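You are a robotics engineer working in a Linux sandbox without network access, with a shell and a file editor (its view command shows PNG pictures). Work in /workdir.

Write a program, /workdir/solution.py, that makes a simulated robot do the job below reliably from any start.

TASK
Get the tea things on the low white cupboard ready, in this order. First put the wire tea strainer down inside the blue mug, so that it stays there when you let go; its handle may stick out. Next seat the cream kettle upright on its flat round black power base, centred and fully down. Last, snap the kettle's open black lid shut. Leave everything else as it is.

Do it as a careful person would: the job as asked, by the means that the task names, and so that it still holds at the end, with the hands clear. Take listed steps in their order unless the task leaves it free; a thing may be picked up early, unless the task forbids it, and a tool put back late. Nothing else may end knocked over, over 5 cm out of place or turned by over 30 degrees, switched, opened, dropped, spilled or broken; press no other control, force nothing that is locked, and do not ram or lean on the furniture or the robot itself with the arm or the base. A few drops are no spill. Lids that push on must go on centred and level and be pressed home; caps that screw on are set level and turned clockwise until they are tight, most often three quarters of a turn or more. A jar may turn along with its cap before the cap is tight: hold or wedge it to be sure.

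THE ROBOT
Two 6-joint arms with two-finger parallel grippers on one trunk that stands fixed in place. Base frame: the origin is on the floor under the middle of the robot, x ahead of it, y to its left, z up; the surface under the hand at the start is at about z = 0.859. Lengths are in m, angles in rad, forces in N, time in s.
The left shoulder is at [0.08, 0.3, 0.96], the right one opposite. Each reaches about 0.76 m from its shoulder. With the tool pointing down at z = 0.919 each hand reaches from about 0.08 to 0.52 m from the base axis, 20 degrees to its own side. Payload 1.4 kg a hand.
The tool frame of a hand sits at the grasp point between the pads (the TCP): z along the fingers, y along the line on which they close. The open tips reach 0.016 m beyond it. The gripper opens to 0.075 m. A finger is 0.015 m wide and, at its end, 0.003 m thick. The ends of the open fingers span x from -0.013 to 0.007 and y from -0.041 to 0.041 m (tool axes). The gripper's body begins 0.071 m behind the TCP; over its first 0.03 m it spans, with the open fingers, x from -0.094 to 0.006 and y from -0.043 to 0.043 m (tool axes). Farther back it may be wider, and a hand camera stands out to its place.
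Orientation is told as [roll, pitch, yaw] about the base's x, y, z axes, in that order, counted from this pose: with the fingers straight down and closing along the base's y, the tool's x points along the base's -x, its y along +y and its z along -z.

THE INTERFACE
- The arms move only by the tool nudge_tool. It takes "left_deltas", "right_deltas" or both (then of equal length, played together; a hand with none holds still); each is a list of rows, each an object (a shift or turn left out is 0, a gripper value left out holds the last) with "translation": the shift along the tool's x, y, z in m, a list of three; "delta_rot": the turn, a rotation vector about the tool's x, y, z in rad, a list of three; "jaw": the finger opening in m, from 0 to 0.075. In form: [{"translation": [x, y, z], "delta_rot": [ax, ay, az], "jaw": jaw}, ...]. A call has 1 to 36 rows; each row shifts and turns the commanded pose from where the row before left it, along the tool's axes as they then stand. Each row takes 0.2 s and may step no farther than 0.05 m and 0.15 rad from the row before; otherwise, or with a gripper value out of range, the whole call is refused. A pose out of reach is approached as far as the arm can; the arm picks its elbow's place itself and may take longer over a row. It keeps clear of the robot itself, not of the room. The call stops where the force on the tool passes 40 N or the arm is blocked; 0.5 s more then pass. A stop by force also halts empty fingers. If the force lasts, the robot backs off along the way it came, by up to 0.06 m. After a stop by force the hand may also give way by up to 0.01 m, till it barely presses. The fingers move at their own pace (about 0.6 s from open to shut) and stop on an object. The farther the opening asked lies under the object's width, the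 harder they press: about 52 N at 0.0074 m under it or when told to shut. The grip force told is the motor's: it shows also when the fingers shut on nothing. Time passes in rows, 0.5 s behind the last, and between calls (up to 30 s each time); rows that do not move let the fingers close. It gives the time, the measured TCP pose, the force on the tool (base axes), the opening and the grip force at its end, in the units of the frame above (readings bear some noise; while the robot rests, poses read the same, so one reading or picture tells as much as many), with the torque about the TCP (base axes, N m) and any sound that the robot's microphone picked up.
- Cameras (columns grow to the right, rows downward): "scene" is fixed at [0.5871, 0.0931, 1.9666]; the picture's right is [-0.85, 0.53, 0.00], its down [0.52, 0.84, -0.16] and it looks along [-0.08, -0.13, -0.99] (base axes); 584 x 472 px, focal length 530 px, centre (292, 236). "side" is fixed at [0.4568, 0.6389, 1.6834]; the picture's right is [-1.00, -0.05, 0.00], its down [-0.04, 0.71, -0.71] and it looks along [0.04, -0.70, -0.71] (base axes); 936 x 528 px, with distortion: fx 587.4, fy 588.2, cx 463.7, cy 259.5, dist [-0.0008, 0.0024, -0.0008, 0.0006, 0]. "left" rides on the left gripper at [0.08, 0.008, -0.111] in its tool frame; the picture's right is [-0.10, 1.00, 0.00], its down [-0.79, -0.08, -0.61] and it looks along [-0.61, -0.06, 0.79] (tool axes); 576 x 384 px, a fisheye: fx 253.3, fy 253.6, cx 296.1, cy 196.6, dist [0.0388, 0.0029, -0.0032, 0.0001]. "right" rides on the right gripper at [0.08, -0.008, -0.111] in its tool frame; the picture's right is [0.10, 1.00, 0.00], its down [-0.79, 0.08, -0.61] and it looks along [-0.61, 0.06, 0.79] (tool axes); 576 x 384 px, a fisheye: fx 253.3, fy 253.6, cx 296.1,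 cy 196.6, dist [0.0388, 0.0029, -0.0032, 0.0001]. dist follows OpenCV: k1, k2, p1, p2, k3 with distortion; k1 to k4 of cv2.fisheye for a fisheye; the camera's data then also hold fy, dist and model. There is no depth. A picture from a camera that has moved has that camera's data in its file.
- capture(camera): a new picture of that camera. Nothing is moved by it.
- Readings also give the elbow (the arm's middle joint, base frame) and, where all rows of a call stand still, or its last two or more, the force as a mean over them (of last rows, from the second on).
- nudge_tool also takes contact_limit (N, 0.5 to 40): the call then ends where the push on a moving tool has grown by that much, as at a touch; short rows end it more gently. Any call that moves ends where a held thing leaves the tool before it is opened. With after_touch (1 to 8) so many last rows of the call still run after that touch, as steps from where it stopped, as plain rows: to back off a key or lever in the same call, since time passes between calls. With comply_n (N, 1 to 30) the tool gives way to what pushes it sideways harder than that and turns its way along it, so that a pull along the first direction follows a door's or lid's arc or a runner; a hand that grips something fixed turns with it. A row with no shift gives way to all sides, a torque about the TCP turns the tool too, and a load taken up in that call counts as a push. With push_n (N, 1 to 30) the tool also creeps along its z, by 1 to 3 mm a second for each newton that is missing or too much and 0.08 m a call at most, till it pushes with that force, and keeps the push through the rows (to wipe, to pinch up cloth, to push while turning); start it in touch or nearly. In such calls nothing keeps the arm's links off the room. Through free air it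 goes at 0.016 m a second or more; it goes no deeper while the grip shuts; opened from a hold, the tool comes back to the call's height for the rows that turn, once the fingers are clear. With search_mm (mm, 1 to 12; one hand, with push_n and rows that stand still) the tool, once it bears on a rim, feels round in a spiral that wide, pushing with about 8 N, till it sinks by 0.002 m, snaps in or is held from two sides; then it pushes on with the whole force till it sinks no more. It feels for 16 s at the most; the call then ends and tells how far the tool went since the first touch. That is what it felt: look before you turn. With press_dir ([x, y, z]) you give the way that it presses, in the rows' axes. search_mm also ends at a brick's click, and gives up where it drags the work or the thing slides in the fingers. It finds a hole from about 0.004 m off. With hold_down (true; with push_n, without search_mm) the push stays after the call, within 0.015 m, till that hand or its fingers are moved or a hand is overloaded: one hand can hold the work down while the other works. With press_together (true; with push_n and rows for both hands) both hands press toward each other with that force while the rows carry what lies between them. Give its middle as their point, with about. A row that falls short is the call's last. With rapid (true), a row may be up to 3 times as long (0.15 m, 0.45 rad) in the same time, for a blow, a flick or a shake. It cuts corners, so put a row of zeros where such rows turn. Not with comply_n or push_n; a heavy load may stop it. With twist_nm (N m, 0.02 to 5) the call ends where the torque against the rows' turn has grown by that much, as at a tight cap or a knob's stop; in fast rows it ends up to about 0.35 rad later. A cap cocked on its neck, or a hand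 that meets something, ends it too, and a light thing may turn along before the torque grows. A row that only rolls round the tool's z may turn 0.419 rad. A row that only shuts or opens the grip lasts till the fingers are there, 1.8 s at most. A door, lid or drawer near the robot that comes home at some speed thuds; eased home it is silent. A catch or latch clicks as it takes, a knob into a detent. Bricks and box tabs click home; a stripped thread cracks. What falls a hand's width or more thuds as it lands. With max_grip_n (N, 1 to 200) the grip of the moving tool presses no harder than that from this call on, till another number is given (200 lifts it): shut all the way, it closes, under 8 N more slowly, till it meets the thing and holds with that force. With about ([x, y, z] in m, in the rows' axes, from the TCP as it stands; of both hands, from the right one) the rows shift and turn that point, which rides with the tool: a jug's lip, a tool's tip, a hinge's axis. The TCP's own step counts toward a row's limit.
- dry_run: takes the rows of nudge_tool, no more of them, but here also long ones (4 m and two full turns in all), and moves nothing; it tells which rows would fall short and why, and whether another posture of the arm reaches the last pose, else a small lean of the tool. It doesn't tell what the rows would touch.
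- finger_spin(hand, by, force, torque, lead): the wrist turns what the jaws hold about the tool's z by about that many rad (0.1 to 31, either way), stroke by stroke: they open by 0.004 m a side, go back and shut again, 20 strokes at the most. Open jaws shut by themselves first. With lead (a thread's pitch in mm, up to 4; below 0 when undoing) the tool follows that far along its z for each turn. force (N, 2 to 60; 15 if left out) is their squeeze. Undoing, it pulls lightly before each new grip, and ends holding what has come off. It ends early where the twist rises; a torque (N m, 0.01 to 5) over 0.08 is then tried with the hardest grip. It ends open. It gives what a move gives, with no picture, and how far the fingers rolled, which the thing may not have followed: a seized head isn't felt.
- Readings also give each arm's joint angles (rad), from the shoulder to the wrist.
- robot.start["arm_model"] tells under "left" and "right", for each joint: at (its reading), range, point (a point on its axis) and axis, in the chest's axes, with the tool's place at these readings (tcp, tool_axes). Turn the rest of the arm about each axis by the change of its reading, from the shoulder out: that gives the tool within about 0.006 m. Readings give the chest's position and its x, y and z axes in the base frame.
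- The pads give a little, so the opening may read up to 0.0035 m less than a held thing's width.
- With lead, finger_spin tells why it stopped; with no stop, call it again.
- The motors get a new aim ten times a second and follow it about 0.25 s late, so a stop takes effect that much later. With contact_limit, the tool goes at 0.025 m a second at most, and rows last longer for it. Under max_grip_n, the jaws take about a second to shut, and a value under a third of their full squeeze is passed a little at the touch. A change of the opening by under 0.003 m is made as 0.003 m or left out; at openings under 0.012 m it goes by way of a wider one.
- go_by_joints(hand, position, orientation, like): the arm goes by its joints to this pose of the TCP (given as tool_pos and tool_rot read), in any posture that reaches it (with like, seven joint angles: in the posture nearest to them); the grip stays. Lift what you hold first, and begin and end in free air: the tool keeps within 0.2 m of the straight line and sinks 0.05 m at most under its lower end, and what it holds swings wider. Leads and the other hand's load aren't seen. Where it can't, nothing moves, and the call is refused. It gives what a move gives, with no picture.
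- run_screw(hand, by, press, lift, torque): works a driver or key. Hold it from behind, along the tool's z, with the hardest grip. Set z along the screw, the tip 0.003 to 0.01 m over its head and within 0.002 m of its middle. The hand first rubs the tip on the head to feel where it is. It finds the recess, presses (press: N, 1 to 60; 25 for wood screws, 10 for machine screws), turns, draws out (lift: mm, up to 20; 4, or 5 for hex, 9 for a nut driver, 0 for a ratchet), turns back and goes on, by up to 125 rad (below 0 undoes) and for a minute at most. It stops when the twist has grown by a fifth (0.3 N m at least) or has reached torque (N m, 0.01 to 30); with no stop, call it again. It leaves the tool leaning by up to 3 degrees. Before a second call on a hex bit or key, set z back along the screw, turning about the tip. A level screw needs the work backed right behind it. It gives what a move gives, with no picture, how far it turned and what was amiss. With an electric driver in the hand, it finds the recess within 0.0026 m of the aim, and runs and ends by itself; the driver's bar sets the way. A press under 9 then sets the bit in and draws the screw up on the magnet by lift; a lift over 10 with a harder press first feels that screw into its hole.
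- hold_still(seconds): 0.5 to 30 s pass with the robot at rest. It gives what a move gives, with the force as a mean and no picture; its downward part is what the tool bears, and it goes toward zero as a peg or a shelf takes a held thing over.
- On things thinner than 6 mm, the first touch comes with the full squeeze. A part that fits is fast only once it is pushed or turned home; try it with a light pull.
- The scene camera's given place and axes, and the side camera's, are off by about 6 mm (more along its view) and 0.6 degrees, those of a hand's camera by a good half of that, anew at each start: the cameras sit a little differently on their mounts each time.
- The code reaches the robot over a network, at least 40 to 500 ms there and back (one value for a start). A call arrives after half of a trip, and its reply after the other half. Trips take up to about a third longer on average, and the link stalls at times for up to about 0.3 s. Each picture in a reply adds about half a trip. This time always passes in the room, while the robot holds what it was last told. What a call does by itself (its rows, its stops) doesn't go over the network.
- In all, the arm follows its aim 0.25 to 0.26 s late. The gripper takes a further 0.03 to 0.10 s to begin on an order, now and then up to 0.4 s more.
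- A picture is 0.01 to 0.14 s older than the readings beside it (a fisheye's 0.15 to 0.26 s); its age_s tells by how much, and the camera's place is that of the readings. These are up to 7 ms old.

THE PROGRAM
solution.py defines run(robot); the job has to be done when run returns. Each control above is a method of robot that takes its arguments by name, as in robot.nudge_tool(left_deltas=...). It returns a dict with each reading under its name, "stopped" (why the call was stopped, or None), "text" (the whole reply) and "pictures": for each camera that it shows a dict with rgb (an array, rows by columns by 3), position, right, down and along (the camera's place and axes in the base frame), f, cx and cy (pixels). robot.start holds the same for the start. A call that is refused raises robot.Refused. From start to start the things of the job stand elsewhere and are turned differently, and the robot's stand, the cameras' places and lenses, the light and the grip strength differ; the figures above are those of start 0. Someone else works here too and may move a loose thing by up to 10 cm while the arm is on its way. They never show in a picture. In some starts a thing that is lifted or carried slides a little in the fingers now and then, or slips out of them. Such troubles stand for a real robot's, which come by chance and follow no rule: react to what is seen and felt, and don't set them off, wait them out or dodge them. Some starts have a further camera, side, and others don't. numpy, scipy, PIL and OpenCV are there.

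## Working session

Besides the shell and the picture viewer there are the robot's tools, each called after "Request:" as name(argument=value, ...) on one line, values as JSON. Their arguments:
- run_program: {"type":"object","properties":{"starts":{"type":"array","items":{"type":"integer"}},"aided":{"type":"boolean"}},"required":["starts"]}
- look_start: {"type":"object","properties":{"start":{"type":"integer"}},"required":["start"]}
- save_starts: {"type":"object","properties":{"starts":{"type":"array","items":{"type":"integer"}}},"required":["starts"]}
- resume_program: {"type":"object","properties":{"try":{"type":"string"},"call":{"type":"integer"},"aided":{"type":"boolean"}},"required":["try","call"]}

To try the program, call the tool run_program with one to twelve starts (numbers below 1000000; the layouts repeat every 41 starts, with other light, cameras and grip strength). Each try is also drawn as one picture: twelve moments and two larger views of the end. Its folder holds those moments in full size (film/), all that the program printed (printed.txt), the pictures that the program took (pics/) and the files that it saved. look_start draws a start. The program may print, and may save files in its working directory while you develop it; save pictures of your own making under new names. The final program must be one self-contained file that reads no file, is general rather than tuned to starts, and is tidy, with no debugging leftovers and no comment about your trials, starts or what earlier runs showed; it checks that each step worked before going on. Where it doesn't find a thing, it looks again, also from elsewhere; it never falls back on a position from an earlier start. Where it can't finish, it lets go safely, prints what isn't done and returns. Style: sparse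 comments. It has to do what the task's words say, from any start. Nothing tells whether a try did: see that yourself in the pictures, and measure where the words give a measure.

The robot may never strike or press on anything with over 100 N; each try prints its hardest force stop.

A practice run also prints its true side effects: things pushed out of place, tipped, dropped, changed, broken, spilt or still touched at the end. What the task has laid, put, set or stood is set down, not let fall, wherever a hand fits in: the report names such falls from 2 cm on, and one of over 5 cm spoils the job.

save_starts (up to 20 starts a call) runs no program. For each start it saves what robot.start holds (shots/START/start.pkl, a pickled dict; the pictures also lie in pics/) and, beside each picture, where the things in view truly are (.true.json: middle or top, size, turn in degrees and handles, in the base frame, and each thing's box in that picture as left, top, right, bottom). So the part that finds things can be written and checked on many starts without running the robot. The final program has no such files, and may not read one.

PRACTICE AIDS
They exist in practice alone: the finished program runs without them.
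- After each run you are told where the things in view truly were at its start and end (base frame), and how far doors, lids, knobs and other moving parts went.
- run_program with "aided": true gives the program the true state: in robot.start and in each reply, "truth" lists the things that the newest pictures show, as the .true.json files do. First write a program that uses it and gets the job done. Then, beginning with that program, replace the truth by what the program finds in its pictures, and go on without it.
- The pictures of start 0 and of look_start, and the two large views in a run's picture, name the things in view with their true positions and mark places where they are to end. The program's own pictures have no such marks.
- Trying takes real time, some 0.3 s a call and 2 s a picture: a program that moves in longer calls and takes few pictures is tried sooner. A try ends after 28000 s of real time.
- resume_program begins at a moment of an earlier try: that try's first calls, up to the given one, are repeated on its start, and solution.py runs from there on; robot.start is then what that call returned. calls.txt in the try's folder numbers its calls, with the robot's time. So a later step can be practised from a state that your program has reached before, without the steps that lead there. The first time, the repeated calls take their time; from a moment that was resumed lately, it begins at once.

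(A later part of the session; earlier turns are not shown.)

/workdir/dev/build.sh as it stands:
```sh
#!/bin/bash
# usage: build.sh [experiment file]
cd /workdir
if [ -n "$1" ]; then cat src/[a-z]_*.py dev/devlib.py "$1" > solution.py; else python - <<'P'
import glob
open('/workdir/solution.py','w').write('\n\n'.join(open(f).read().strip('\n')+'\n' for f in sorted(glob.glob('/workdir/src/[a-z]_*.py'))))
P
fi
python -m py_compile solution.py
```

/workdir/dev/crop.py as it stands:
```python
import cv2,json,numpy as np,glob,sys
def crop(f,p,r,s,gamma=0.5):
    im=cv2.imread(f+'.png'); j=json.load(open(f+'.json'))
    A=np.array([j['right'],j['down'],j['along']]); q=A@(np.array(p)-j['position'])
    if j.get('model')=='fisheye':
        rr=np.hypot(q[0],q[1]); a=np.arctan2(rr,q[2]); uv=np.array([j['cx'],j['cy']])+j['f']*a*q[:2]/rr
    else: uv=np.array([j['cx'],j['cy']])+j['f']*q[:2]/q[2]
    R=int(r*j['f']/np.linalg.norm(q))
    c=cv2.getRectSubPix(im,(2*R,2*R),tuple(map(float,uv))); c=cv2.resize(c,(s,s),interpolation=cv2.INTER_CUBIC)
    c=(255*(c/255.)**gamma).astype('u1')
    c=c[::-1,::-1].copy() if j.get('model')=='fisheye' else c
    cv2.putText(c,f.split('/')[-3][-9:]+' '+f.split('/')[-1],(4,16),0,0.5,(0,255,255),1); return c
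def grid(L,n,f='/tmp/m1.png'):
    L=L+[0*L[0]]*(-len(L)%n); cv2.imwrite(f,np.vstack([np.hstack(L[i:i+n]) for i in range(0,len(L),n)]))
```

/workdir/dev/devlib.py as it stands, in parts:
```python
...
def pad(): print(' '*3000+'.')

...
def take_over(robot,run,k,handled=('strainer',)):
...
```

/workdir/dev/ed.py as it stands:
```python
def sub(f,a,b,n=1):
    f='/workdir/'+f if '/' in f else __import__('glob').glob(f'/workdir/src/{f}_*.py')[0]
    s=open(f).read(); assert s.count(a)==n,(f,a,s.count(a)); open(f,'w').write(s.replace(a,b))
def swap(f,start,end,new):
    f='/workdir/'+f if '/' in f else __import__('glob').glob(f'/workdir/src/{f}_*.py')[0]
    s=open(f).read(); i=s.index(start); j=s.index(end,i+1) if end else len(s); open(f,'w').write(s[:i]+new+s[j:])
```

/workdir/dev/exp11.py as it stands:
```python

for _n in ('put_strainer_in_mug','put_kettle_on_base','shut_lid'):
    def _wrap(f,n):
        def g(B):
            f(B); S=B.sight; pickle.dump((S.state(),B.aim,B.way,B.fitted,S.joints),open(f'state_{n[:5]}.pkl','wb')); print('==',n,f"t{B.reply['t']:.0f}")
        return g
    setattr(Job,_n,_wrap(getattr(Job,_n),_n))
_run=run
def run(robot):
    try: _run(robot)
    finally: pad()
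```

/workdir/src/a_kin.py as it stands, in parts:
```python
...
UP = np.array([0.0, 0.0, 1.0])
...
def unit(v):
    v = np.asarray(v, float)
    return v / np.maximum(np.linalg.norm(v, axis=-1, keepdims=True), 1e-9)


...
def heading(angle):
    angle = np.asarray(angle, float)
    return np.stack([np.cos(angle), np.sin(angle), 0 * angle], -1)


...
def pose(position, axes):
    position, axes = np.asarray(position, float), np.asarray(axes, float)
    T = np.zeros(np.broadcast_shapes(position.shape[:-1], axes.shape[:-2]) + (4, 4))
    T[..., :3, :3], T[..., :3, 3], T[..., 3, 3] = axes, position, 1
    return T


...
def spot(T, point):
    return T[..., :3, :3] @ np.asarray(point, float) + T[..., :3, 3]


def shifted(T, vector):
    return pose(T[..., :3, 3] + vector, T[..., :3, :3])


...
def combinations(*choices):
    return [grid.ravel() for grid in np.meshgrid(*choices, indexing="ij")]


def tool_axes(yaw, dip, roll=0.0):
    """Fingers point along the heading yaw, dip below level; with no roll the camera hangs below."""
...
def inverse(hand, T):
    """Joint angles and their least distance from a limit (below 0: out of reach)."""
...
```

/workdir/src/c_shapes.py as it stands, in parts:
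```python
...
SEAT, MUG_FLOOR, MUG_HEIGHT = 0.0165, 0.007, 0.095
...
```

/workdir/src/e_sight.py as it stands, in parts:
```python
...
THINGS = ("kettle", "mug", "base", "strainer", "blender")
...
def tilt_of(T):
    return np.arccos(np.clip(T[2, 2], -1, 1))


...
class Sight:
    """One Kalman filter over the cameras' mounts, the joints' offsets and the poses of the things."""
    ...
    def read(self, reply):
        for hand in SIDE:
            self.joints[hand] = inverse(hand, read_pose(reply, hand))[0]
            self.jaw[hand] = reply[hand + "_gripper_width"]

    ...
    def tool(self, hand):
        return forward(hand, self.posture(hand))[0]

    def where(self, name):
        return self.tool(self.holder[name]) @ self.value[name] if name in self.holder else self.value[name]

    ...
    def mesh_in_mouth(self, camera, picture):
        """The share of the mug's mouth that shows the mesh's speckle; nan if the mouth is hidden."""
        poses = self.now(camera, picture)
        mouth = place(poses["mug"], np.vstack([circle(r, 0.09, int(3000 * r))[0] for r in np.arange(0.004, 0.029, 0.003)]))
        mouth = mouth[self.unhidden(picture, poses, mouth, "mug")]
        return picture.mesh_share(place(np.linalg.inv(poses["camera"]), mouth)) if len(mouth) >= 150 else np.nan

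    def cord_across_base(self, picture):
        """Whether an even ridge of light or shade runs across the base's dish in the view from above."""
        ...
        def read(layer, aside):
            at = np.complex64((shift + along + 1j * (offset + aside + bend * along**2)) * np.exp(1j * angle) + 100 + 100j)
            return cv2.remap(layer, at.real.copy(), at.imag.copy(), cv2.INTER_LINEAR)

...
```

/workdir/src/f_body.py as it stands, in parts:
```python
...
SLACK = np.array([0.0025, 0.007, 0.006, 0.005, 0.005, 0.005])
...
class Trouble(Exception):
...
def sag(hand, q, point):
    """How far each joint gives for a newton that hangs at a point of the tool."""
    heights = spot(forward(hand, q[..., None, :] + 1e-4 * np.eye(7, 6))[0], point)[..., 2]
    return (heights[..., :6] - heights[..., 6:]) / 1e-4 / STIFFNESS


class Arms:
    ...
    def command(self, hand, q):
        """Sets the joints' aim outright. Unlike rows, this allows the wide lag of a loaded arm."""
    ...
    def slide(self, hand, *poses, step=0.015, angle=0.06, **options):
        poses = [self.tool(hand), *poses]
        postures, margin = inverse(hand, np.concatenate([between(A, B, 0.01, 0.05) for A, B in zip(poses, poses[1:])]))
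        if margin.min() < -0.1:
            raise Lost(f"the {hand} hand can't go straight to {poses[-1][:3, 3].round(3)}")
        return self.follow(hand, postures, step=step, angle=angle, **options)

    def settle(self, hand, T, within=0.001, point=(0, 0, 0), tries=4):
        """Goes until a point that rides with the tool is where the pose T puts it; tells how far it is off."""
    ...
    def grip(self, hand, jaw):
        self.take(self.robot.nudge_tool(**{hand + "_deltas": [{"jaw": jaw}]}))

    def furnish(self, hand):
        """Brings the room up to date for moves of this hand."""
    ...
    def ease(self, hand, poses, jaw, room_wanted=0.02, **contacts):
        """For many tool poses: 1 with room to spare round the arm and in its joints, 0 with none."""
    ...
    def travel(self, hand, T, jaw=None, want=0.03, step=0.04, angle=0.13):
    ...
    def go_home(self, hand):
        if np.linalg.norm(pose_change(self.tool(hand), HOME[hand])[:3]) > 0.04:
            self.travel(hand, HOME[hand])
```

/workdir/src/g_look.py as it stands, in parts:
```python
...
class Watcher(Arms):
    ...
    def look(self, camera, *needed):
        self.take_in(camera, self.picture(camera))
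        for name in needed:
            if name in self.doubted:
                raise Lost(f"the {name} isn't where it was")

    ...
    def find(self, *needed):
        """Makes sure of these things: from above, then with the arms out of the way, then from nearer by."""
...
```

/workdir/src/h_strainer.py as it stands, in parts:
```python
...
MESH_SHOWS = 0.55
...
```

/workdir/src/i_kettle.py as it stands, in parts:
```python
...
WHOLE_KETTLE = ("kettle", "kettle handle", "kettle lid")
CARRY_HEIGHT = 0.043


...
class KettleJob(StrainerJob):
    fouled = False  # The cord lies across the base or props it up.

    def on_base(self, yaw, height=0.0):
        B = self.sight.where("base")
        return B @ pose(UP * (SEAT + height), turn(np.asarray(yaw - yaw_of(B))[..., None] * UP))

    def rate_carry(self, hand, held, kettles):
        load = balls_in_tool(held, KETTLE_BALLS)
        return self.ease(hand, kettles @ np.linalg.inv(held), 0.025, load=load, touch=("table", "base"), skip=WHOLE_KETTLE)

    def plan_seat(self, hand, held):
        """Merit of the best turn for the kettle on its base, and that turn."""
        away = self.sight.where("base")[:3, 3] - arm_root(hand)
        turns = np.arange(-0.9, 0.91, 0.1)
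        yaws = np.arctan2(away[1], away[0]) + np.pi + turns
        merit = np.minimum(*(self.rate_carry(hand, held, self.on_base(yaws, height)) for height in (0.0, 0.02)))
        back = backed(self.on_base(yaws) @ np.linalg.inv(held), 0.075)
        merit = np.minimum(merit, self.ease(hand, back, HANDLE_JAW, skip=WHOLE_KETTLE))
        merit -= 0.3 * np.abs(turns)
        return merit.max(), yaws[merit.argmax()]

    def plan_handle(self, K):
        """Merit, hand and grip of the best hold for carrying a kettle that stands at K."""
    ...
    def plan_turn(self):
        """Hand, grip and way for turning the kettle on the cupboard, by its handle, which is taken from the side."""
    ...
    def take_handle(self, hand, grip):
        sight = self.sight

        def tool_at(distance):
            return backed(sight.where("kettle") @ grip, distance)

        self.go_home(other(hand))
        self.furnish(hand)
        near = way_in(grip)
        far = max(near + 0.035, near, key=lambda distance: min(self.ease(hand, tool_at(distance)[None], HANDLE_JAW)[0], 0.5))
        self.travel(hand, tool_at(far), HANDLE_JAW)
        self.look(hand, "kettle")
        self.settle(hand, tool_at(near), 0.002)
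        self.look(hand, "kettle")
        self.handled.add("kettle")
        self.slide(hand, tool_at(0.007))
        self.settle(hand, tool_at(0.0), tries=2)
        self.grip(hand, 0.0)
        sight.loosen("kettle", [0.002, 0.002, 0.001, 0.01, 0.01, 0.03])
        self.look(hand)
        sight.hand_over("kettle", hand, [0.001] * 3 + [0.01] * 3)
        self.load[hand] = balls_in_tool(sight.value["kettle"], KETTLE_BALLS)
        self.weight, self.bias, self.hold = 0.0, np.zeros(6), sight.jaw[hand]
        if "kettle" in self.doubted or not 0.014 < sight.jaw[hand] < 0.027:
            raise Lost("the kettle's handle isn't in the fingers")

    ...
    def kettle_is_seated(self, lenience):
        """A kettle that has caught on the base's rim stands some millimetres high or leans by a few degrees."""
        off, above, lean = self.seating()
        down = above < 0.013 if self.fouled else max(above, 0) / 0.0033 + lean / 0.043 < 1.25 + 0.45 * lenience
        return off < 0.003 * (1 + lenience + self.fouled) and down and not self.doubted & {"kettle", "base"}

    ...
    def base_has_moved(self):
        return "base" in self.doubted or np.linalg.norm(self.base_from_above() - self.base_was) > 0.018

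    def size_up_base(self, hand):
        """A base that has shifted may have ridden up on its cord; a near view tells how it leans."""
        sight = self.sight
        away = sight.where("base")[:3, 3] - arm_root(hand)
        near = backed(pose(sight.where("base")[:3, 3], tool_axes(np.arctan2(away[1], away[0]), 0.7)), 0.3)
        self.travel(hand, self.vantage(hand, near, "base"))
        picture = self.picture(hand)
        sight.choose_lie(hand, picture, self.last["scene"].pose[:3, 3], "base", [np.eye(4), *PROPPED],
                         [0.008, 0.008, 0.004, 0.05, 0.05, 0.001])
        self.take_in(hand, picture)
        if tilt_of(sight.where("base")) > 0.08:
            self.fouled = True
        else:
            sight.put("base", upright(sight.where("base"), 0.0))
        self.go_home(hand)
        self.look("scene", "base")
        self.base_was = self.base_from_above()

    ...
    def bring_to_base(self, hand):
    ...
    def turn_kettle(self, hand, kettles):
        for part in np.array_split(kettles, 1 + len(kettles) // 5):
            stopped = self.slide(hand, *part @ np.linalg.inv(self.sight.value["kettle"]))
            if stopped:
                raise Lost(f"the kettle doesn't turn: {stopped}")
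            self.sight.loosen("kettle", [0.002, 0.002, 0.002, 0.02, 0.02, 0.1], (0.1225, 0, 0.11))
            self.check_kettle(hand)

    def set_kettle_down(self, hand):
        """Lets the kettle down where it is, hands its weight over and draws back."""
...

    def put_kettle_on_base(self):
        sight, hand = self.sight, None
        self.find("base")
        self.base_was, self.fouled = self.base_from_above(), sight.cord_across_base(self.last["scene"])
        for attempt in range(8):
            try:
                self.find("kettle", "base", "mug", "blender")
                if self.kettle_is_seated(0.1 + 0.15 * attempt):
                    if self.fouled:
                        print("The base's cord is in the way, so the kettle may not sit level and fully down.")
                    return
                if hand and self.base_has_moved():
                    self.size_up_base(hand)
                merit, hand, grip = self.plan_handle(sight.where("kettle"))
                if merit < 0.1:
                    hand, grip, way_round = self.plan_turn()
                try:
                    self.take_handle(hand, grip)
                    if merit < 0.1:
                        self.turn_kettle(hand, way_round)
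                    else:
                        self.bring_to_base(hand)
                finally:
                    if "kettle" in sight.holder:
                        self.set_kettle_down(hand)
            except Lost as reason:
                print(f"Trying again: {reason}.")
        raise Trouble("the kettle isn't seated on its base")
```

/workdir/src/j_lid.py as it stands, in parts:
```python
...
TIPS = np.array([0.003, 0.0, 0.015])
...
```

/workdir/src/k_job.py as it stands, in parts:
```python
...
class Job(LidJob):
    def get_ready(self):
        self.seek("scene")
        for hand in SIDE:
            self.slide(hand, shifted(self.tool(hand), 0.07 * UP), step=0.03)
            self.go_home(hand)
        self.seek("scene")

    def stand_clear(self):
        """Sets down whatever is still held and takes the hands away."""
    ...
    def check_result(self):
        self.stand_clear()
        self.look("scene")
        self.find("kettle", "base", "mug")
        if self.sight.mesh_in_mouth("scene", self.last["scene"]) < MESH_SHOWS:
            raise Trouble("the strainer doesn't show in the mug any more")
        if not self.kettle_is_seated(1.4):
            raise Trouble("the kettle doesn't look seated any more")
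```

View /tmp/m1.png

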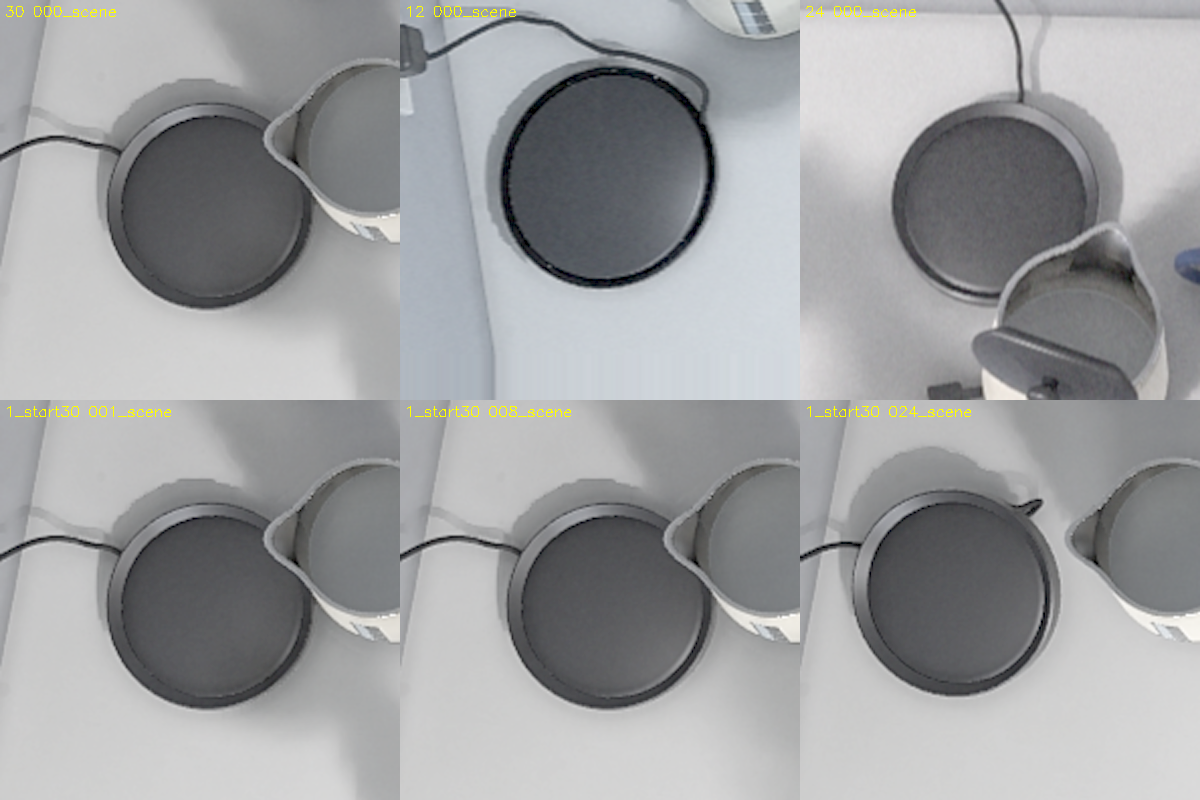

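```bash
cd /workdir; cat > dev/exp23.py <<'P'
def true_base(B,tag):
    th=B.robot.capture(camera='scene').get('truth',[])
    b=[t for t in th if t['name']=='kettle base' and 'centre' in t]; c=[t['corners'] for t in th if t['name']=='kettle base cord']
    print('  TRUE',tag,*[(t['centre'],t['yaw'],t['tilt']) for t in b],'tip',spot(B.tool('left'),TIP).round(3),'F',B.reply['left_force'])
    return np.array(b[0]['centre']) if b else None
TIP=np.array([0,0,0.016])
def plan_stroke(B,hand,pts):
    room=B.furnish(hand)
    yaw,dip,roll=combinations(np.arange(-0.6,0.61,0.15),np.arange(0.4,1.3,0.08),[0,0.8,-0.8,1.57,-1.57])
    axes=tool_axes(yaw,dip,roll)
    tools=np.stack([pose(p-axes@TIP+UP*h,axes) for p in pts for h in (0,0.04)])
    e=B.ease(hand,tools,0.0,0.01,touch=('base',)).min(0)
    m=np.minimum(e,0.7)+0.3*dip-0.05*np.abs(roll)-0.1*np.abs(yaw); m[e<0.05]=-9; i=m.argmax()
    print('plan',e[i].round(2),yaw[i].round(2),dip[i].round(2),roll[i]); return axes[i]
def stroke(B,hand,a,b,force,n):
    axes=plan_stroke(B,hand,[a,(a+b)/2,b]); T=lambda p:pose(p-axes@TIP,axes)
    B.travel(hand,T(a+0.04*UP),0.0); B.look(hand); B.settle(hand,T(a+0.008*UP),0.002,TIP)
    for k in np.r_[0,np.linspace(0,1,n)]:
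        q=inverse(hand,T(a+(b-a)*k-0.003*UP))[0]-B.sight.value[hand+' joints']
        way=np.clip((q-B.sight.joints[hand])/0.003,-1,1)
        s=B.command(hand,q-force*sag(hand,q,TIP)+0.8*SLACK*way); true_base(B,f'{k:.2f} {s}')
    B.command(hand,B.sight.joints[hand]); B.slide(hand,shifted(B.tool(hand),0.05*UP))
def run(robot):
    B=Job(robot)
    try:
        B.get_ready(); B.find(*THINGS); c=B.sight.where('base')[:3,3]+SEAT*UP; c0=true_base(B,'start')
        a=c+0.062*heading(1.5); stroke(B,'left',a,a+[-0.2,0.02,0],8,9)
        B.go_home('left'); B.doubted.add('base'); B.find('base'); true_base(B,'pulled')
        c1=B.sight.where('base')[:3,3]+SEAT*UP; d=unit(c-c1)
        stroke(B,'left',c1,c-0.02*d,8,7)
        B.go_home('left'); true_base(B,'back')
    except Trouble as e: print('TROUBLE',e)
    pad()
P
dev/build.sh dev/exp23.py
```

```text
(no output)
```

Request:
run_program(starts=[5], aided=true)

```text
start 5: the program ran to its end; ended at 78 s after 63 calls; force stops 0; side effects: kettle base was pushed out of place; picture: runs/065_start5/film.png
truly, at the start (base frame, m): tea strainer middle [0.506, -0.146, 0.884], turned 0.0 degrees; mug top [0.684, -0.056, 0.867], turned -83.0 degrees; kettle middle [0.519, 0.07, 0.958], turned -180.0 degrees; kettle base top [0.717, 0.209, 0.877], turned 82.0 degrees; kettle lid middle [0.497, 0.069, 1.116], turned to 81.9 degrees (shut 0.0, open 82.0); kettle switch middle [0.495, 0.167, 0.882], turned to -0.0 degrees (shut 0.0, open 14.0); blender speed dial middle [0.477, -0.29, 0.945], turned to 0.0 degrees (shut 0.0, open 120.0); right cupboard door middle [0.367, -0.244, 0.67], turned to 0.0 degrees (shut 0.0, open 108.0); left cupboard door middle [0.367, 0.204, 0.67], turned to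 0.0 degrees (shut 0.0, open 108.0); blender middle [0.57, -0.29, 0.935], turned -90.0 degrees; blender drive middle [0.57, -0.29, 1.006], turned to 0.0 degrees (shut 0.0, open 180.0); kettle base middle [0.717, 0.209, 0.871], turned 82.0 degrees; blender jug middle [0.57, -0.315, 1.113], turned -90.0 degrees; kettle base cord middle [0.749, 0.198, 0.909]; blender lid middle [0.57, -0.29, 1.222], turned -90.0 degrees; mug middle [0.686, -0.074, 0.907], turned -83.0 degrees
truly, at the end (base frame, m): tea strainer middle [0.506, -0.146, 0.884], turned 0.0 degrees; mug top [0.684, -0.056, 0.867], turned -83.0 degrees; kettle middle [0.519, 0.07, 0.958], turned -180.0 degrees; kettle base top [0.681, 0.273, 0.877], turned 169.0 degrees; kettle lid middle [0.497, 0.069, 1.116], turned to 81.9 degrees (shut 0.0, open 82.0); blender speed dial middle [0.477, -0.29, 0.945], turned to 0.0 degrees (shut 0.0, open 120.0); blender jug middle [0.57, -0.315, 1.113], turned -90.0 degrees; blender lid middle [0.57, -0.29, 1.222], turned -90.0 degrees; blender drive middle [0.57, -0.29, 1.006], turned to 0.0 degrees (shut 0.0, open 180.0); blender middle [0.57, -0.29, 0.935], turned -90.0 degrees; kettle switch middle [0.495, 0.167, 0.882], turned to -0.0 degrees (shut 0.0, open 14.0)
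truly, parts that move: kettle lid turns from 0 (shut) to 82 (open) degrees: 81.9 at the start, 81.9 to 81.9 on the way, 81.9 at the end; kettle switch turns from 0 (shut) to 14 (open) degrees: -0 at the start, -0 to -0 on the way, -0 at the end; blender speed dial turns from 0 (shut) to 120 (open) degrees: 0 at the start, 0 to 0 on the way, 0 at the end; right cupboard door turns from 0 (shut) to 108 (open) degrees: 0 at the start, 0 to 0 on the way, 0 at the end; left cupboard door turns from 0 (shut) to 108 (open) degrees: 0 at the start, 0 to 0 on the way, 0 at the end; blender drive turns from 0 (shut) to 180 (open) degrees: 0 at the start, 0 to 0 on the way, 0 at the end
                                                                                                                                                                                                                                                                                                                                                                                                                                                                                                                                                                                                                                                                                                                                                                                                                                                                                                                                                                                                                                                                                                                                                                                                                                                                                                                                                                                                                                                                                                                                                                                                                                                                                                                                                                                  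                                                                                                                                                                                                                                                                                                                                                                                                                                                                                                                                                                                                                                                                                                                                                                                                                .
```

```bash
cd /workdir; grep -v '^ *\.\?$' runs/065_start5/printed.txt | cut -c1-150
```

```text
  TRUE start tip [0.311 0.424 1.109] F [1.3, 0.2, 1.3]
plan 1.0 0.0 0.72 0.0
5 t24 l stroke 
  TRUE 0.00 None ([0.717, 0.209, 0.871], 82.0, 0) tip [0.712 0.273 0.875] F [7.9, -0.4, 8.6]
  TRUE 0.00 None ([0.717, 0.209, 0.871], 82.0, 0) tip [0.713 0.272 0.875] F [2.3, -0.1, 8.0]
  TRUE 0.12 None ([0.717, 0.209, 0.871], 82.0, 0) tip [0.689 0.275 0.875] F [6.0, -0.8, 8.6]
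  TRUE 0.25 None ([0.711, 0.211, 0.871], 85.0, 0) tip [0.667 0.276 0.874] F [7.9, -1.1, 7.1]
  TRUE 0.38 None ([0.693, 0.217, 0.871], 92.0, 0) tip [0.642 0.276 0.873] F [5.1, -2.0, 6.0]
  TRUE 0.50 None ([0.677, 0.225, 0.871], 100.0, 0) tip [0.618 0.278 0.873] F [9.3, -1.2, 6.0]
  TRUE 0.62 None ([0.664, 0.241, 0.871], 114.0, 0) tip [0.593 0.277 0.873] F [8.8, -1.7, 4.1]
  TRUE 0.75 None ([0.649, 0.265, 0.872], 133.0, 0) tip [0.569 0.275 0.873] F [11.7, -2.3, 2.4]
  TRUE 0.88 None ([0.68, 0.274, 0.871], 168.0, 0) tip [0.532 0.279 0.862] F [3.7, -1.7, 1.5]
  TRUE 1.00 None ([0.68, 0.274, 0.871], 168.0, 0) tip [0.505 0.286 0.859] F [9.1, -1.0, 2.2]
6 t49 s find  DOUBT base
7 t49 s find 
  TRUE pulled tip [0.31  0.423 1.109] F [0.3, 0.0, -3.5]
plan 1.0 0.0 0.72 0.0
8 t56 l stroke 
  TRUE 0.00 None ([0.68, 0.274, 0.871], 168.0, 0) tip [0.671 0.275 0.874] F [1.4, -0.3, 9.2]
  TRUE 0.00 None ([0.68, 0.274, 0.871], 168.0, 0) tip [0.671 0.274 0.875] F [1.2, -0.3, 9.0]
  TRUE 0.17 None ([0.68, 0.274, 0.871], 168.0, 0) tip [0.676 0.268 0.874] F [-3.9, 0.0, 6.9]
  TRUE 0.33 None ([0.68, 0.274, 0.871], 168.0, 0) tip [0.68  0.258 0.875] F [-5.3, 1.1, 8.0]
  TRUE 0.50 None ([0.68, 0.274, 0.871], 168.0, 0) tip [0.684 0.251 0.874] F [-8.3, 1.5, 7.3]
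  TRUE 0.67 None ([0.68, 0.274, 0.871], 168.0, 0) tip [0.688 0.243 0.874] F [-6.5, 1.2, 8.0]
  TRUE 0.83 None ([0.68, 0.274, 0.871], 168.0, 0) tip [0.692 0.237 0.875] F [-2.7, 0.8, 7.6]
  TRUE 1.00 None ([0.68, 0.274, 0.871], 168.0, 0) tip [0.695 0.233 0.875] F [-2.6, 1.8, 7.8]
  TRUE back tip [0.309 0.421 1.112] F [2.6, 0.7, 3.7]
```

```bash
cd /workdir; python - <<'P'
import sys; sys.path.insert(0,'dev')
from crop import *
fs=sorted(glob.glob('runs/065_start5/pics/*scene.png')); print(len(fs),[f[-13:-10] for f in fs])
L=[crop(fs[i][:-4],(0.72,0.23,0.88),0.19,400) for i in (3,8,9,10,11,12,15,20,-1)]
grid(L,3)
P
```

```text
25 ['000', '001', '008', '009', '020', '022', '024', '026', '028', '030', '032', '034', '036', '038', '043', '044', '051', '053', '055', '057', '059', '061', '063', '065', '070']
```

View /tmp/m1.png

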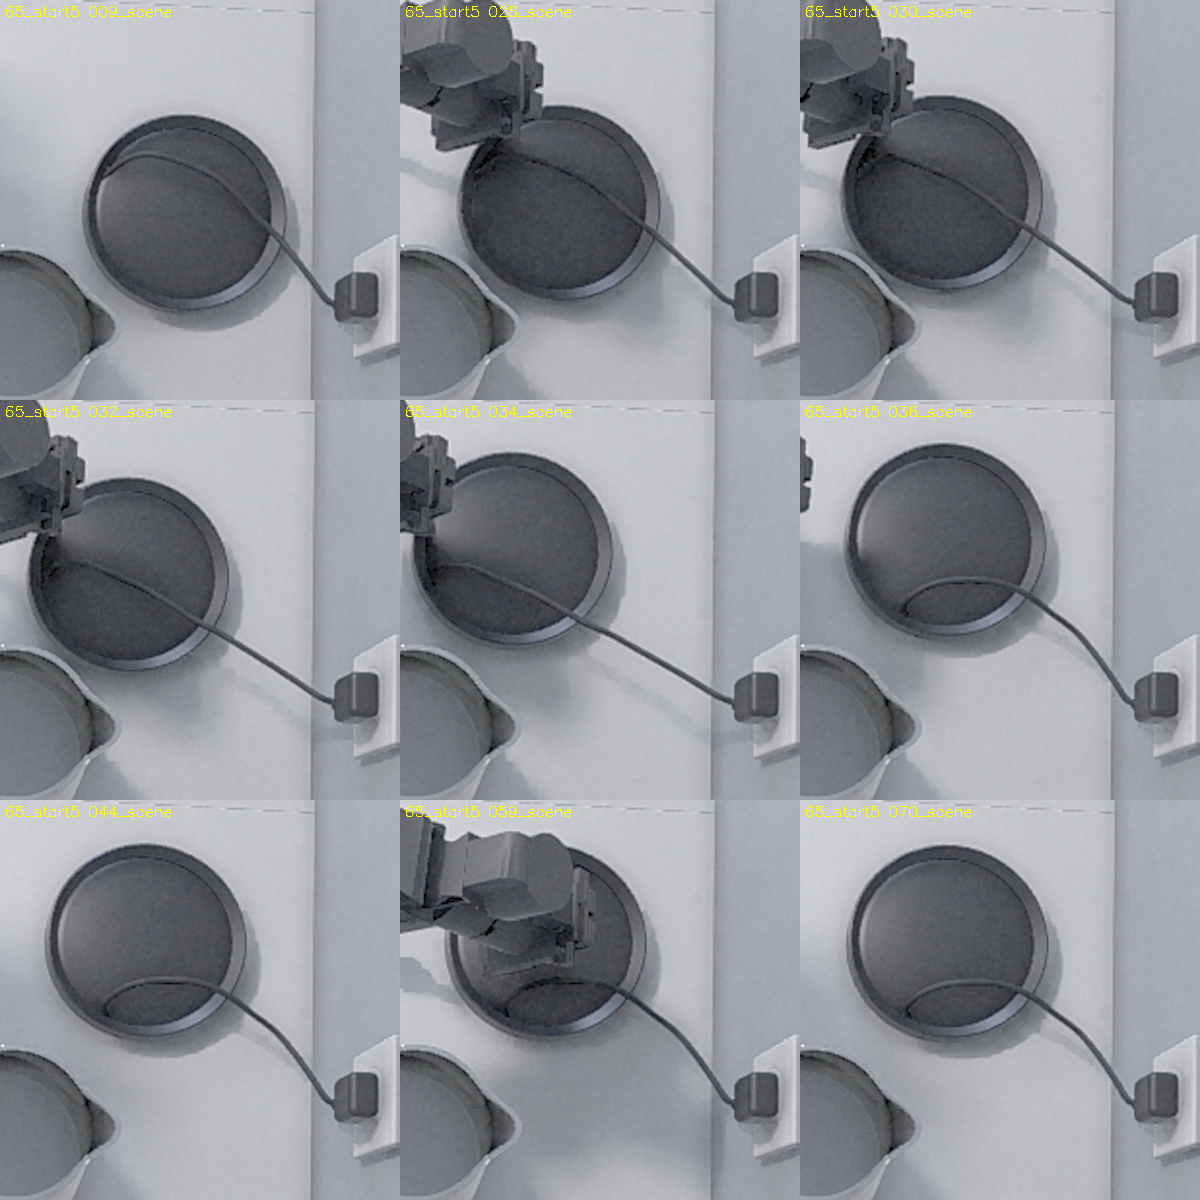

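```bash
cd /workdir; grep -n "capture" runs/065_start5/calls.txt | sed -n 12,18p; python - <<'P'
s=open('dev/exp23.py').read()
s=s[:s.index('def run(robot)')]+'''
def plan_line(B,hand,pts,jaw,yaws):
    room=B.furnish(hand)
    yaw,dip=combinations(yaws,np.arange(0.4,1.3,0.04))
    axes=tool_axes(yaw,dip)
    tools=np.stack([pose(p-axes@TIPS,axes) for p in pts])
    e=B.ease(hand,tools,jaw,0.01,touch=('base',)).min(0)
    m=np.minimum(e,0.7)+0.3*dip-0.1*np.abs(yaw-np.mean(yaws)); m[e<0.05]=-9; i=m.argmax()
    print('plan',e[i].round(2),yaw[i].round(2),dip[i].round(2)); return [pose(p-axes[i]@TIPS,axes[i]) for p in pts]
def run(robot):
    B=take_over(robot,'065_start5',7,()); hand='left'
    try:
        B.look('scene'); B.find(*THINGS); c=B.sight.where('base')[:3,3]+SEAT*UP; true_base(B,'start')
        a=c+[0.008,-0.037,0]
        T,=plan_line(B,hand,[a],0.03,np.arange(-0.3,0.31,0.1))
        B.travel(hand,shifted(T,0.04*UP),0.03); B.look(hand); B.settle(hand,shifted(T,0.008*UP),0.002,TIPS); B.look(hand); B.settle(hand,shifted(T,-0.002*UP),0.002,TIPS,2)
        B.grip(hand,0.0); print('jaw',B.sight.jaw[hand]); true_base(B,'pinched')
        for p in ([0,-0.005,0.03],[-0.005,-0.04,0.05],[-0.01,-0.08,0.05],[-0.01,-0.11,0.04],[-0.01,-0.125,0.02]):
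            T,=plan_line(B,hand,[a+p],0.03,np.arange(-0.7,0.1,0.1)); B.slide(hand,T); true_base(B,str(p)); B.look(hand)
        B.grip(hand,0.03); true_base(B,'let go'); B.slide(hand,shifted(B.tool(hand),0.05*UP))
        B.go_home('left'); true_base(B,'back')
    except Trouble as e: print('TROUBLE',e)
    pad()
'''
open('dev/exp24.py','w').write(s)
P
dev/build.sh dev/exp24.py
```

```text
30:30 40.4 s capture
32:32 41.9 s capture
34:34 43.3 s capture
38:38 49.5 s capture
39:39 51.3 s capture
42:42 56.6 s capture
45:45 60.2 s capture
```

Request:
resume_program(try="065_start5", call=39, aided=true)

```text
start 5: the program ran to its end; ended at 105 s after 42 calls; force stops 0; side effects: kettle base was pushed out of place; picture: runs/066_start5/film.png
truly, at the start (base frame, m): tea strainer middle [0.506, -0.146, 0.884], turned 0.0 degrees; mug top [0.684, -0.056, 0.867], turned -83.0 degrees; kettle middle [0.519, 0.07, 0.958], turned -180.0 degrees; kettle base top [0.717, 0.209, 0.877], turned 82.0 degrees; kettle lid middle [0.497, 0.069, 1.116], turned to 81.9 degrees (shut 0.0, open 82.0); kettle switch middle [0.495, 0.167, 0.882], turned to -0.0 degrees (shut 0.0, open 14.0); blender speed dial middle [0.477, -0.29, 0.945], turned to 0.0 degrees (shut 0.0, open 120.0); right cupboard door middle [0.367, -0.244, 0.67], turned to 0.0 degrees (shut 0.0, open 108.0); left cupboard door middle [0.367, 0.204, 0.67], turned to 0.0 degrees (shut 0.0, open 108.0); blender middle [0.57, -0.29, 0.935], turned -90.0 degrees; blender drive middle [0.57, -0.29, 1.006], turned to 0.0 degrees (shut 0.0, open 180.0); kettle base middle [0.717, 0.209, 0.871], turned 82.0 degrees; blender jug middle [0.57, -0.315, 1.113], turned -90.0 degrees; kettle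 base cord middle [0.749, 0.198, 0.909]; blender lid middle [0.57, -0.29, 1.222], turned -90.0 degrees; mug middle [0.686, -0.074, 0.907], turned -83.0 degrees
truly, at the end (base frame, m): tea strainer middle [0.506, -0.146, 0.884], turned 0.0 degrees; mug top [0.684, -0.056, 0.867], turned -83.0 degrees; kettle middle [0.518, 0.07, 0.958], turned 180.0 degrees; kettle base top [0.688, 0.18, 0.877], turned 172.0 degrees; kettle lid middle [0.496, 0.069, 1.116], turned to 81.8 degrees (shut 0.0, open 82.0); blender speed dial middle [0.477, -0.29, 0.945], turned to 0.0 degrees (shut 0.0, open 120.0); blender jug middle [0.57, -0.315, 1.113], turned -90.0 degrees; blender lid middle [0.57, -0.29, 1.222], turned -90.0 degrees; blender drive middle [0.57, -0.29, 1.006], turned to 0.0 degrees (shut 0.0, open 180.0); blender middle [0.57, -0.29, 0.935], turned -90.0 degrees; kettle switch middle [0.494, 0.166, 0.882], turned to 0.0 degrees (shut 0.0, open 14.0)
truly, parts that move: kettle lid turns from 0 (shut) to 82 (open) degrees: 81.9 at the start, 81.8 to 81.9 on the way, 81.8 at the end; kettle switch turns from 0 (shut) to 14 (open) degrees: -0 at the start, -0 to -0 on the way, 0 at the end; blender speed dial turns from 0 (shut) to 120 (open) degrees: 0 at the start, 0 to 0 on the way, 0 at the end; right cupboard door turns from 0 (shut) to 108 (open) degrees: 0 at the start, 0 to 0 on the way, 0 at the end; left cupboard door turns from 0 (shut) to 108 (open) degrees: 0 at the start, 0 to 0 on the way, 0 at the end; blender drive turns from 0 (shut) to 180 (open) degrees: 0 at the start, 0 to 0 on the way, 0 at the end
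                                                                                                                                                                                                                                                                                                                                                                                                                                                                                                                                                                                                                                                                                                                                                                                                                                                                                                                                                                                                                                                                                                                                                                                                                                                                                                                                                                                                                                                                                                                                                                                                                                                                                                                                                                                                                                                                                                                                                                                                                                                                                                                                                                                                                                                                                                                                                                                                                                                                                                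                                                                                                  .
```

```bash
cd /workdir; d=$(ls -d runs/066*); echo $d; grep -v '^ *\.\?$' $d/printed.txt | cut -c1-150;  python - <<'P'
import sys; sys.path.insert(0,'dev')
from crop import *
fs=sorted(glob.glob('runs/066*/pics/*scene.png')); print(len(fs),[f[-13:-10] for f in fs])
L=[crop(f[:-4],(0.70,0.21,0.88),0.19,400) for f in fs[-9:]]
grid(L,3)
P
```

```text
runs/066_start5
1 t55 s run 
  TRUE start tip [0.31  0.423 1.109] F [0.2, -0.2, -0.4]
plan 0.89 0.0 0.88
2 t62 l run 
3 t69 l run 
jaw 0.0038
  TRUE pinched ([0.682, 0.284, 0.871], 163.0, 0) tip [0.684 0.235 0.877] F [7.5, -2.3, 1.8]
plan 0.72 -0.4 0.84
  TRUE [0, -0.005, 0.03] ([0.681, 0.297, 0.88], 153.0, 6) tip [0.674 0.237 0.895] F [-1.4, -0.5, -1.9]
4 t77 l run  DOUBT base
plan 0.9 -0.4 0.8
  TRUE [-0.005, -0.04, 0.05] ([0.68, 0.264, 0.887], 153.0, 12) tip [0.674 0.202 0.912] F [3.9, 0.6, -2.6]
5 t82 l run  DOUBT base
plan 0.87 -0.4 0.8
  TRUE [-0.01, -0.08, 0.05] ([0.673, 0.214, 0.897], 153.0, 19) tip [0.671 0.154 0.931] F [7.2, -0.5, -1.9]
6 t86 l run  DOUBT base
plan 0.52 -0.7 0.76
  TRUE [-0.01, -0.11, 0.04] ([0.676, 0.204, 0.891], 158.0, 15) tip [0.671 0.126 0.926] F [3.6, -0.4, 0.3]
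7 t91 l run  DOUBT base
plan -1.03 -0.7 0.4
  TRUE [-0.01, -0.125, 0.02] ([0.684, 0.194, 0.872], 165.0, 0) tip [0.67  0.111 0.899] F [7.1, -1.4, -1.2]
8 t96 l run  DOUBT base
  TRUE let go ([0.684, 0.193, 0.871], 166.0, 0) tip [0.673 0.108 0.905] F [5.0, -1.0, -1.0]
  TRUE back tip [0.313 0.421 1.112] F [-0.5, 0.2, -0.5]
11 ['048', '052', '053', '067', '069', '073', '077', '081', '085', '089', '093']
```

View /tmp/m1.png

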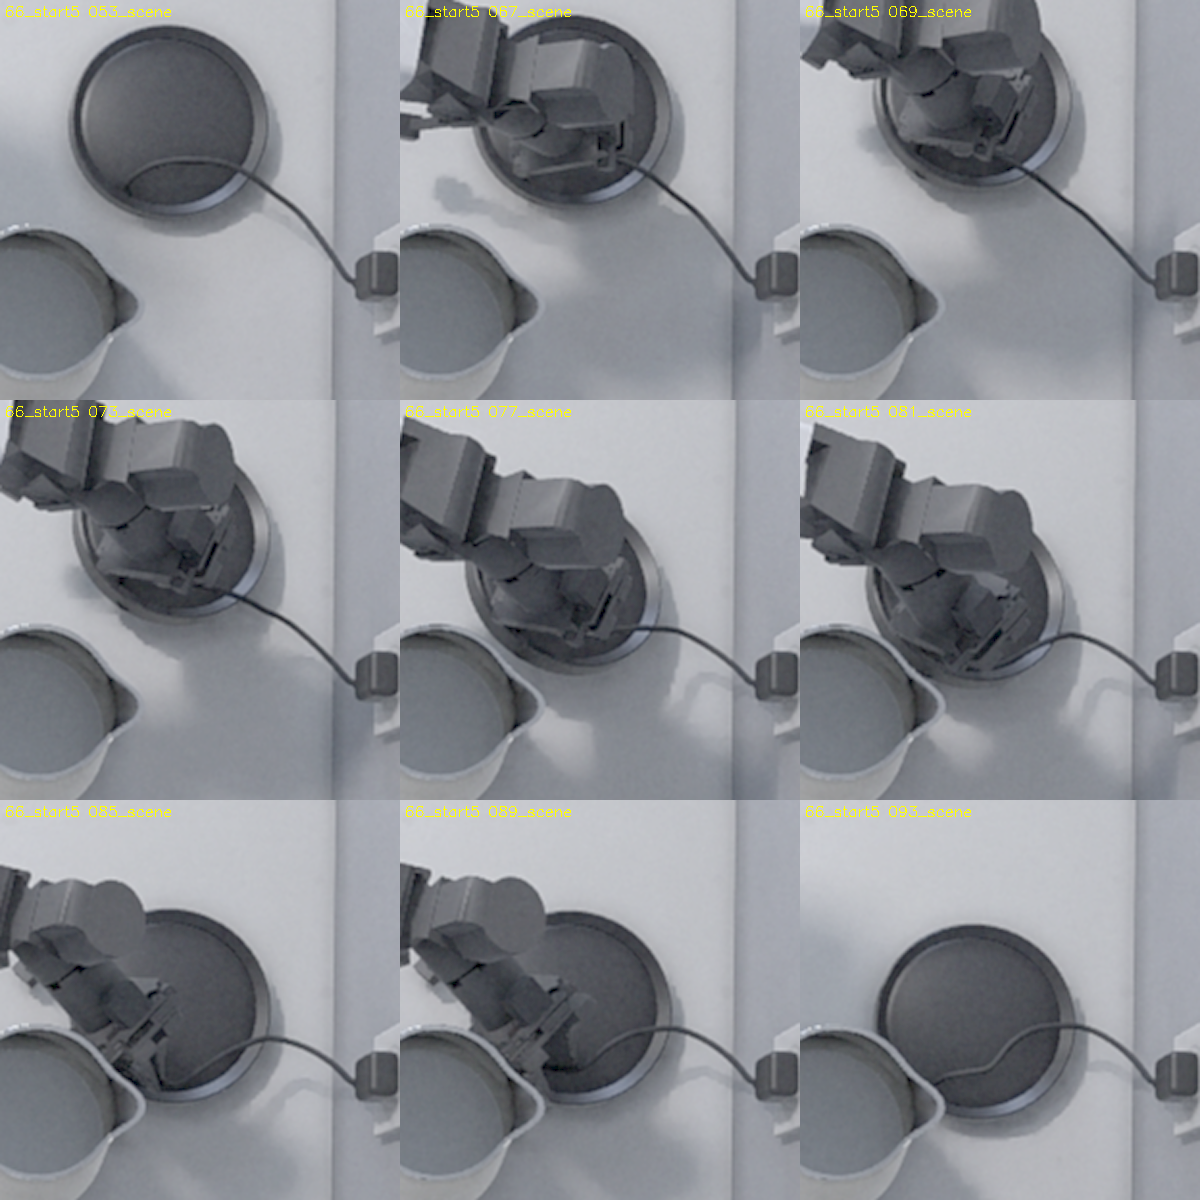

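```bash
cd /workdir; python - <<'P'
import sys; sys.path.insert(0,'dev')
from crop import *
d='runs/063_start46/pics/'
L=[crop(d+f,(0.71,0.21,0.93),0.2,400) for f in ['190_scene','199_scene','226_scene','198_left','206_left','223_left']]
grid(L,3)
P
```

```text
(no output)
```

View /tmp/m1.png

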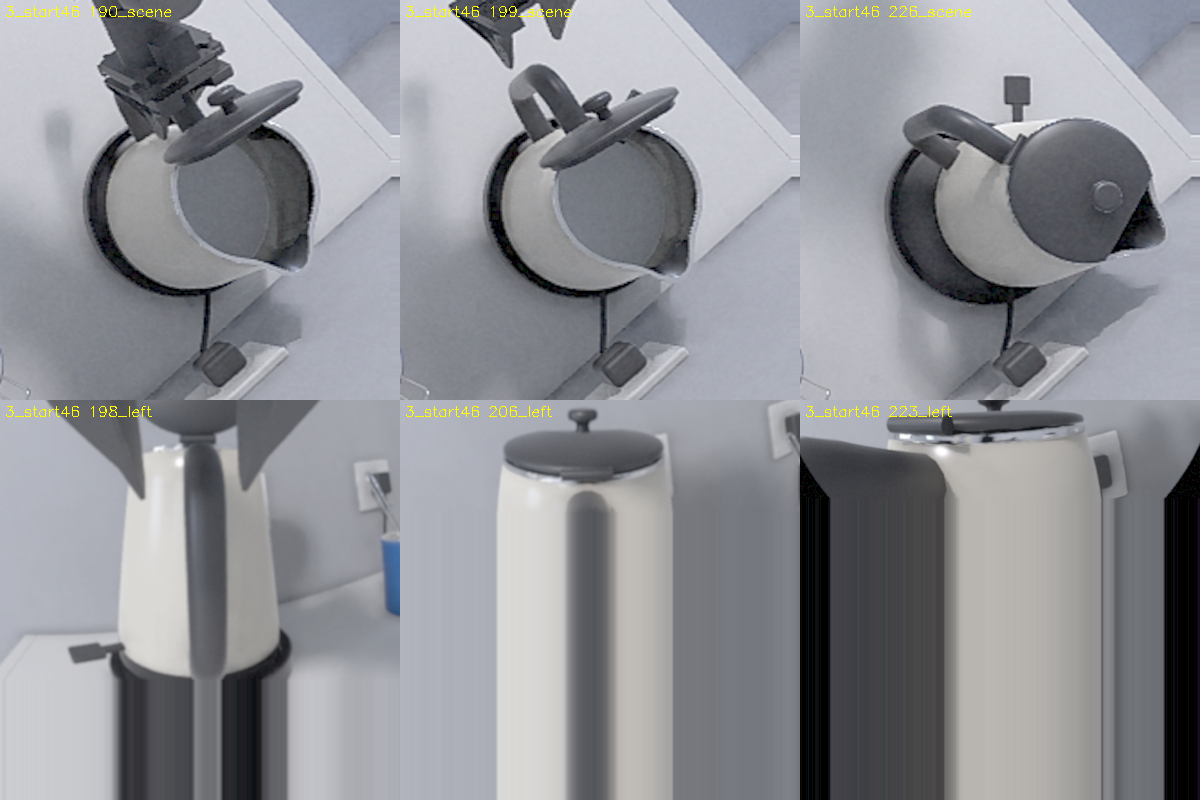

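```bash
cd /workdir; python - <<'P'
import sys; sys.path.insert(0,'dev')
from ed import *
sub('i','''CARRY_HEIGHT = 0.043
''','')
sub('i','''    fouled = False  # The cord lies across the base or props it up.

''','''    fouled = False  # The cord lies across the base or props it up.
    base_was = np.full(2, np.inf)

    def carry_height(self):
        return 0.077 if self.fouled else 0.043

''')
sub('i','''        merit = np.minimum(*(self.rate_carry(hand, held, self.on_base(yaws, height)) for height in (0.0, 0.02)))
''','''        heights = 0.0, self.carry_height() - 0.023
        merit = np.minimum(*(self.rate_carry(hand, held, self.on_base(yaws, height)) for height in heights))
''')
sub('i','''        sight = self.sight
        height = CARRY_HEIGHT + 0.034 * self.fouled
''','''        sight, height = self.sight, self.carry_height()
''')
sub('i','''    def size_up_base(self, hand):
        """A base that has shifted may have ridden up on its cord; a near view tells how it leans."""
        sight = self.sight
''','''    def size_up_base(self):
        """The base may lie on its own cord; a near view tells how it leans."""
        sight = self.sight
        hand = "left" if sight.where("base")[1, 3] > -0.1 else "right"
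''')
swap('i','    def put_kettle_on_base(self):',None,'''    def move_kettle(self):
        """Carries the kettle to its base, or turns it first if its handle can't be taken for that."""
        merit, hand, grip = self.plan_handle(self.sight.where("kettle"))
        if merit < 0.1:
            hand, grip, way_round = self.plan_turn()
        try:
            self.take_handle(hand, grip)
            if merit < 0.1:
                self.turn_kettle(hand, way_round)
            else:
                self.bring_to_base(hand)
        finally:
            if "kettle" in self.sight.holder:
                self.set_kettle_down(hand)

    def seat_kettle(self):
        for attempt in range(8):
            try:
                self.find("kettle", "base", "mug", "blender")
                if self.kettle_is_seated(0.1 + 0.15 * attempt):
                    return
                if self.base_has_moved():
                    self.size_up_base()
                self.move_kettle()
            except Lost as reason:
                print(f"Trying again: {reason}.")
        if not self.kettle_is_seated(1.3):
            raise Trouble("the kettle isn't seated on its base")

    def put_kettle_on_base(self):
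        self.find("base")
        self.fouled = self.sight.cord_across_base(self.last["scene"])
        self.seat_kettle()
        if self.fouled:
            print("The base's cord is in the way, so the kettle may not sit level and fully down.")
''')
sub('k','''        self.find("kettle", "base", "mug")
        if self.sight.mesh_in_mouth("scene", self.last["scene"]) < MESH_SHOWS:
            raise Trouble("the strainer doesn't show in the mug any more")
        if not self.kettle_is_seated(1.4):
            raise Trouble("the kettle doesn't look seated any more")
''','''        self.find("kettle", "base", "mug")
        if self.sight.mesh_in_mouth("scene", self.last["scene"]) < MESH_SHOWS:
            raise Trouble("the strainer doesn't show in the mug any more")
        if not self.kettle_is_seated(1.4):
            print("The kettle has shifted on its base; seating it again.")
            self.seat_kettle()
            self.stand_clear()
''')
P
cat > dev/exp25.py <<'P'
def run(robot):
    B=Job(robot)
    try:
        B.get_ready(); B.find(*THINGS)
        ci=Sight.choose_lie
        def c(s,*a):
            ci(s,*a); print('note chosen',round(tilt_of(s.value['base'])*57.3,1))
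        Sight.choose_lie=c
        put=Sight.put
        def p(s,name,T,*a):
            if sys._getframe(1).f_code.co_name=='size_up_base': print('note flat',round(tilt_of(s.value['base'])*57.3,1),s.value['base'][:3,3].round(3),np.round(B.verdict['base'],2))
            put(s,name,T,*a)
        Sight.put=p
        B.size_up_base(); print('note',B.fouled,round(tilt_of(B.sight.value['base'])*57.3,1),B.sight.value['base'][:3,3].round(3),round(B.reply['t']))
    except Trouble as e: print('TROUBLE',e)
    pad()
P
dev/build.sh dev/exp25.py; python - <<'P'
import inspect
P
grep -n "def kettle_is_seated" -A6 src/i_kettle.py
```

```text
189:    def kettle_is_seated(self, lenience):
190-        """A kettle that has caught on the base's rim stands some millimetres high or leans by a few degrees."""
191-        off, above, lean = self.seating()
192-        down = above < 0.013 if self.fouled else max(above, 0) / 0.0033 + lean / 0.043 < 1.25 + 0.45 * lenience
193-        return off < 0.003 * (1 + lenience + self.fouled) and down and not self.doubted & {"kettle", "base"}
194-
195-    def base_from_above(self):
```

```bash
cd /workdir; cat >> dev/devlib.py <<'P'
_put=Sight.put
def _p(s,name,T,*a):
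    if sys._getframe(1).f_code.co_name=='size_up_base': print('  note flat',round(tilt_of(s.value['base'])*57.3,1))
    _put(s,name,T,*a)
Sight.put=_p
_sub=KettleJob.size_up_base
def _s(B):
    _sub(B)
    if B.fouled: print('  note fouled',round(tilt_of(B.sight.value['base'])*57.3,1),B.sight.value['base'][:3,3].round(3))
KettleJob.size_up_base=_s
P
dev/build.sh dev/exp11.py
```

```text
(no output)
```

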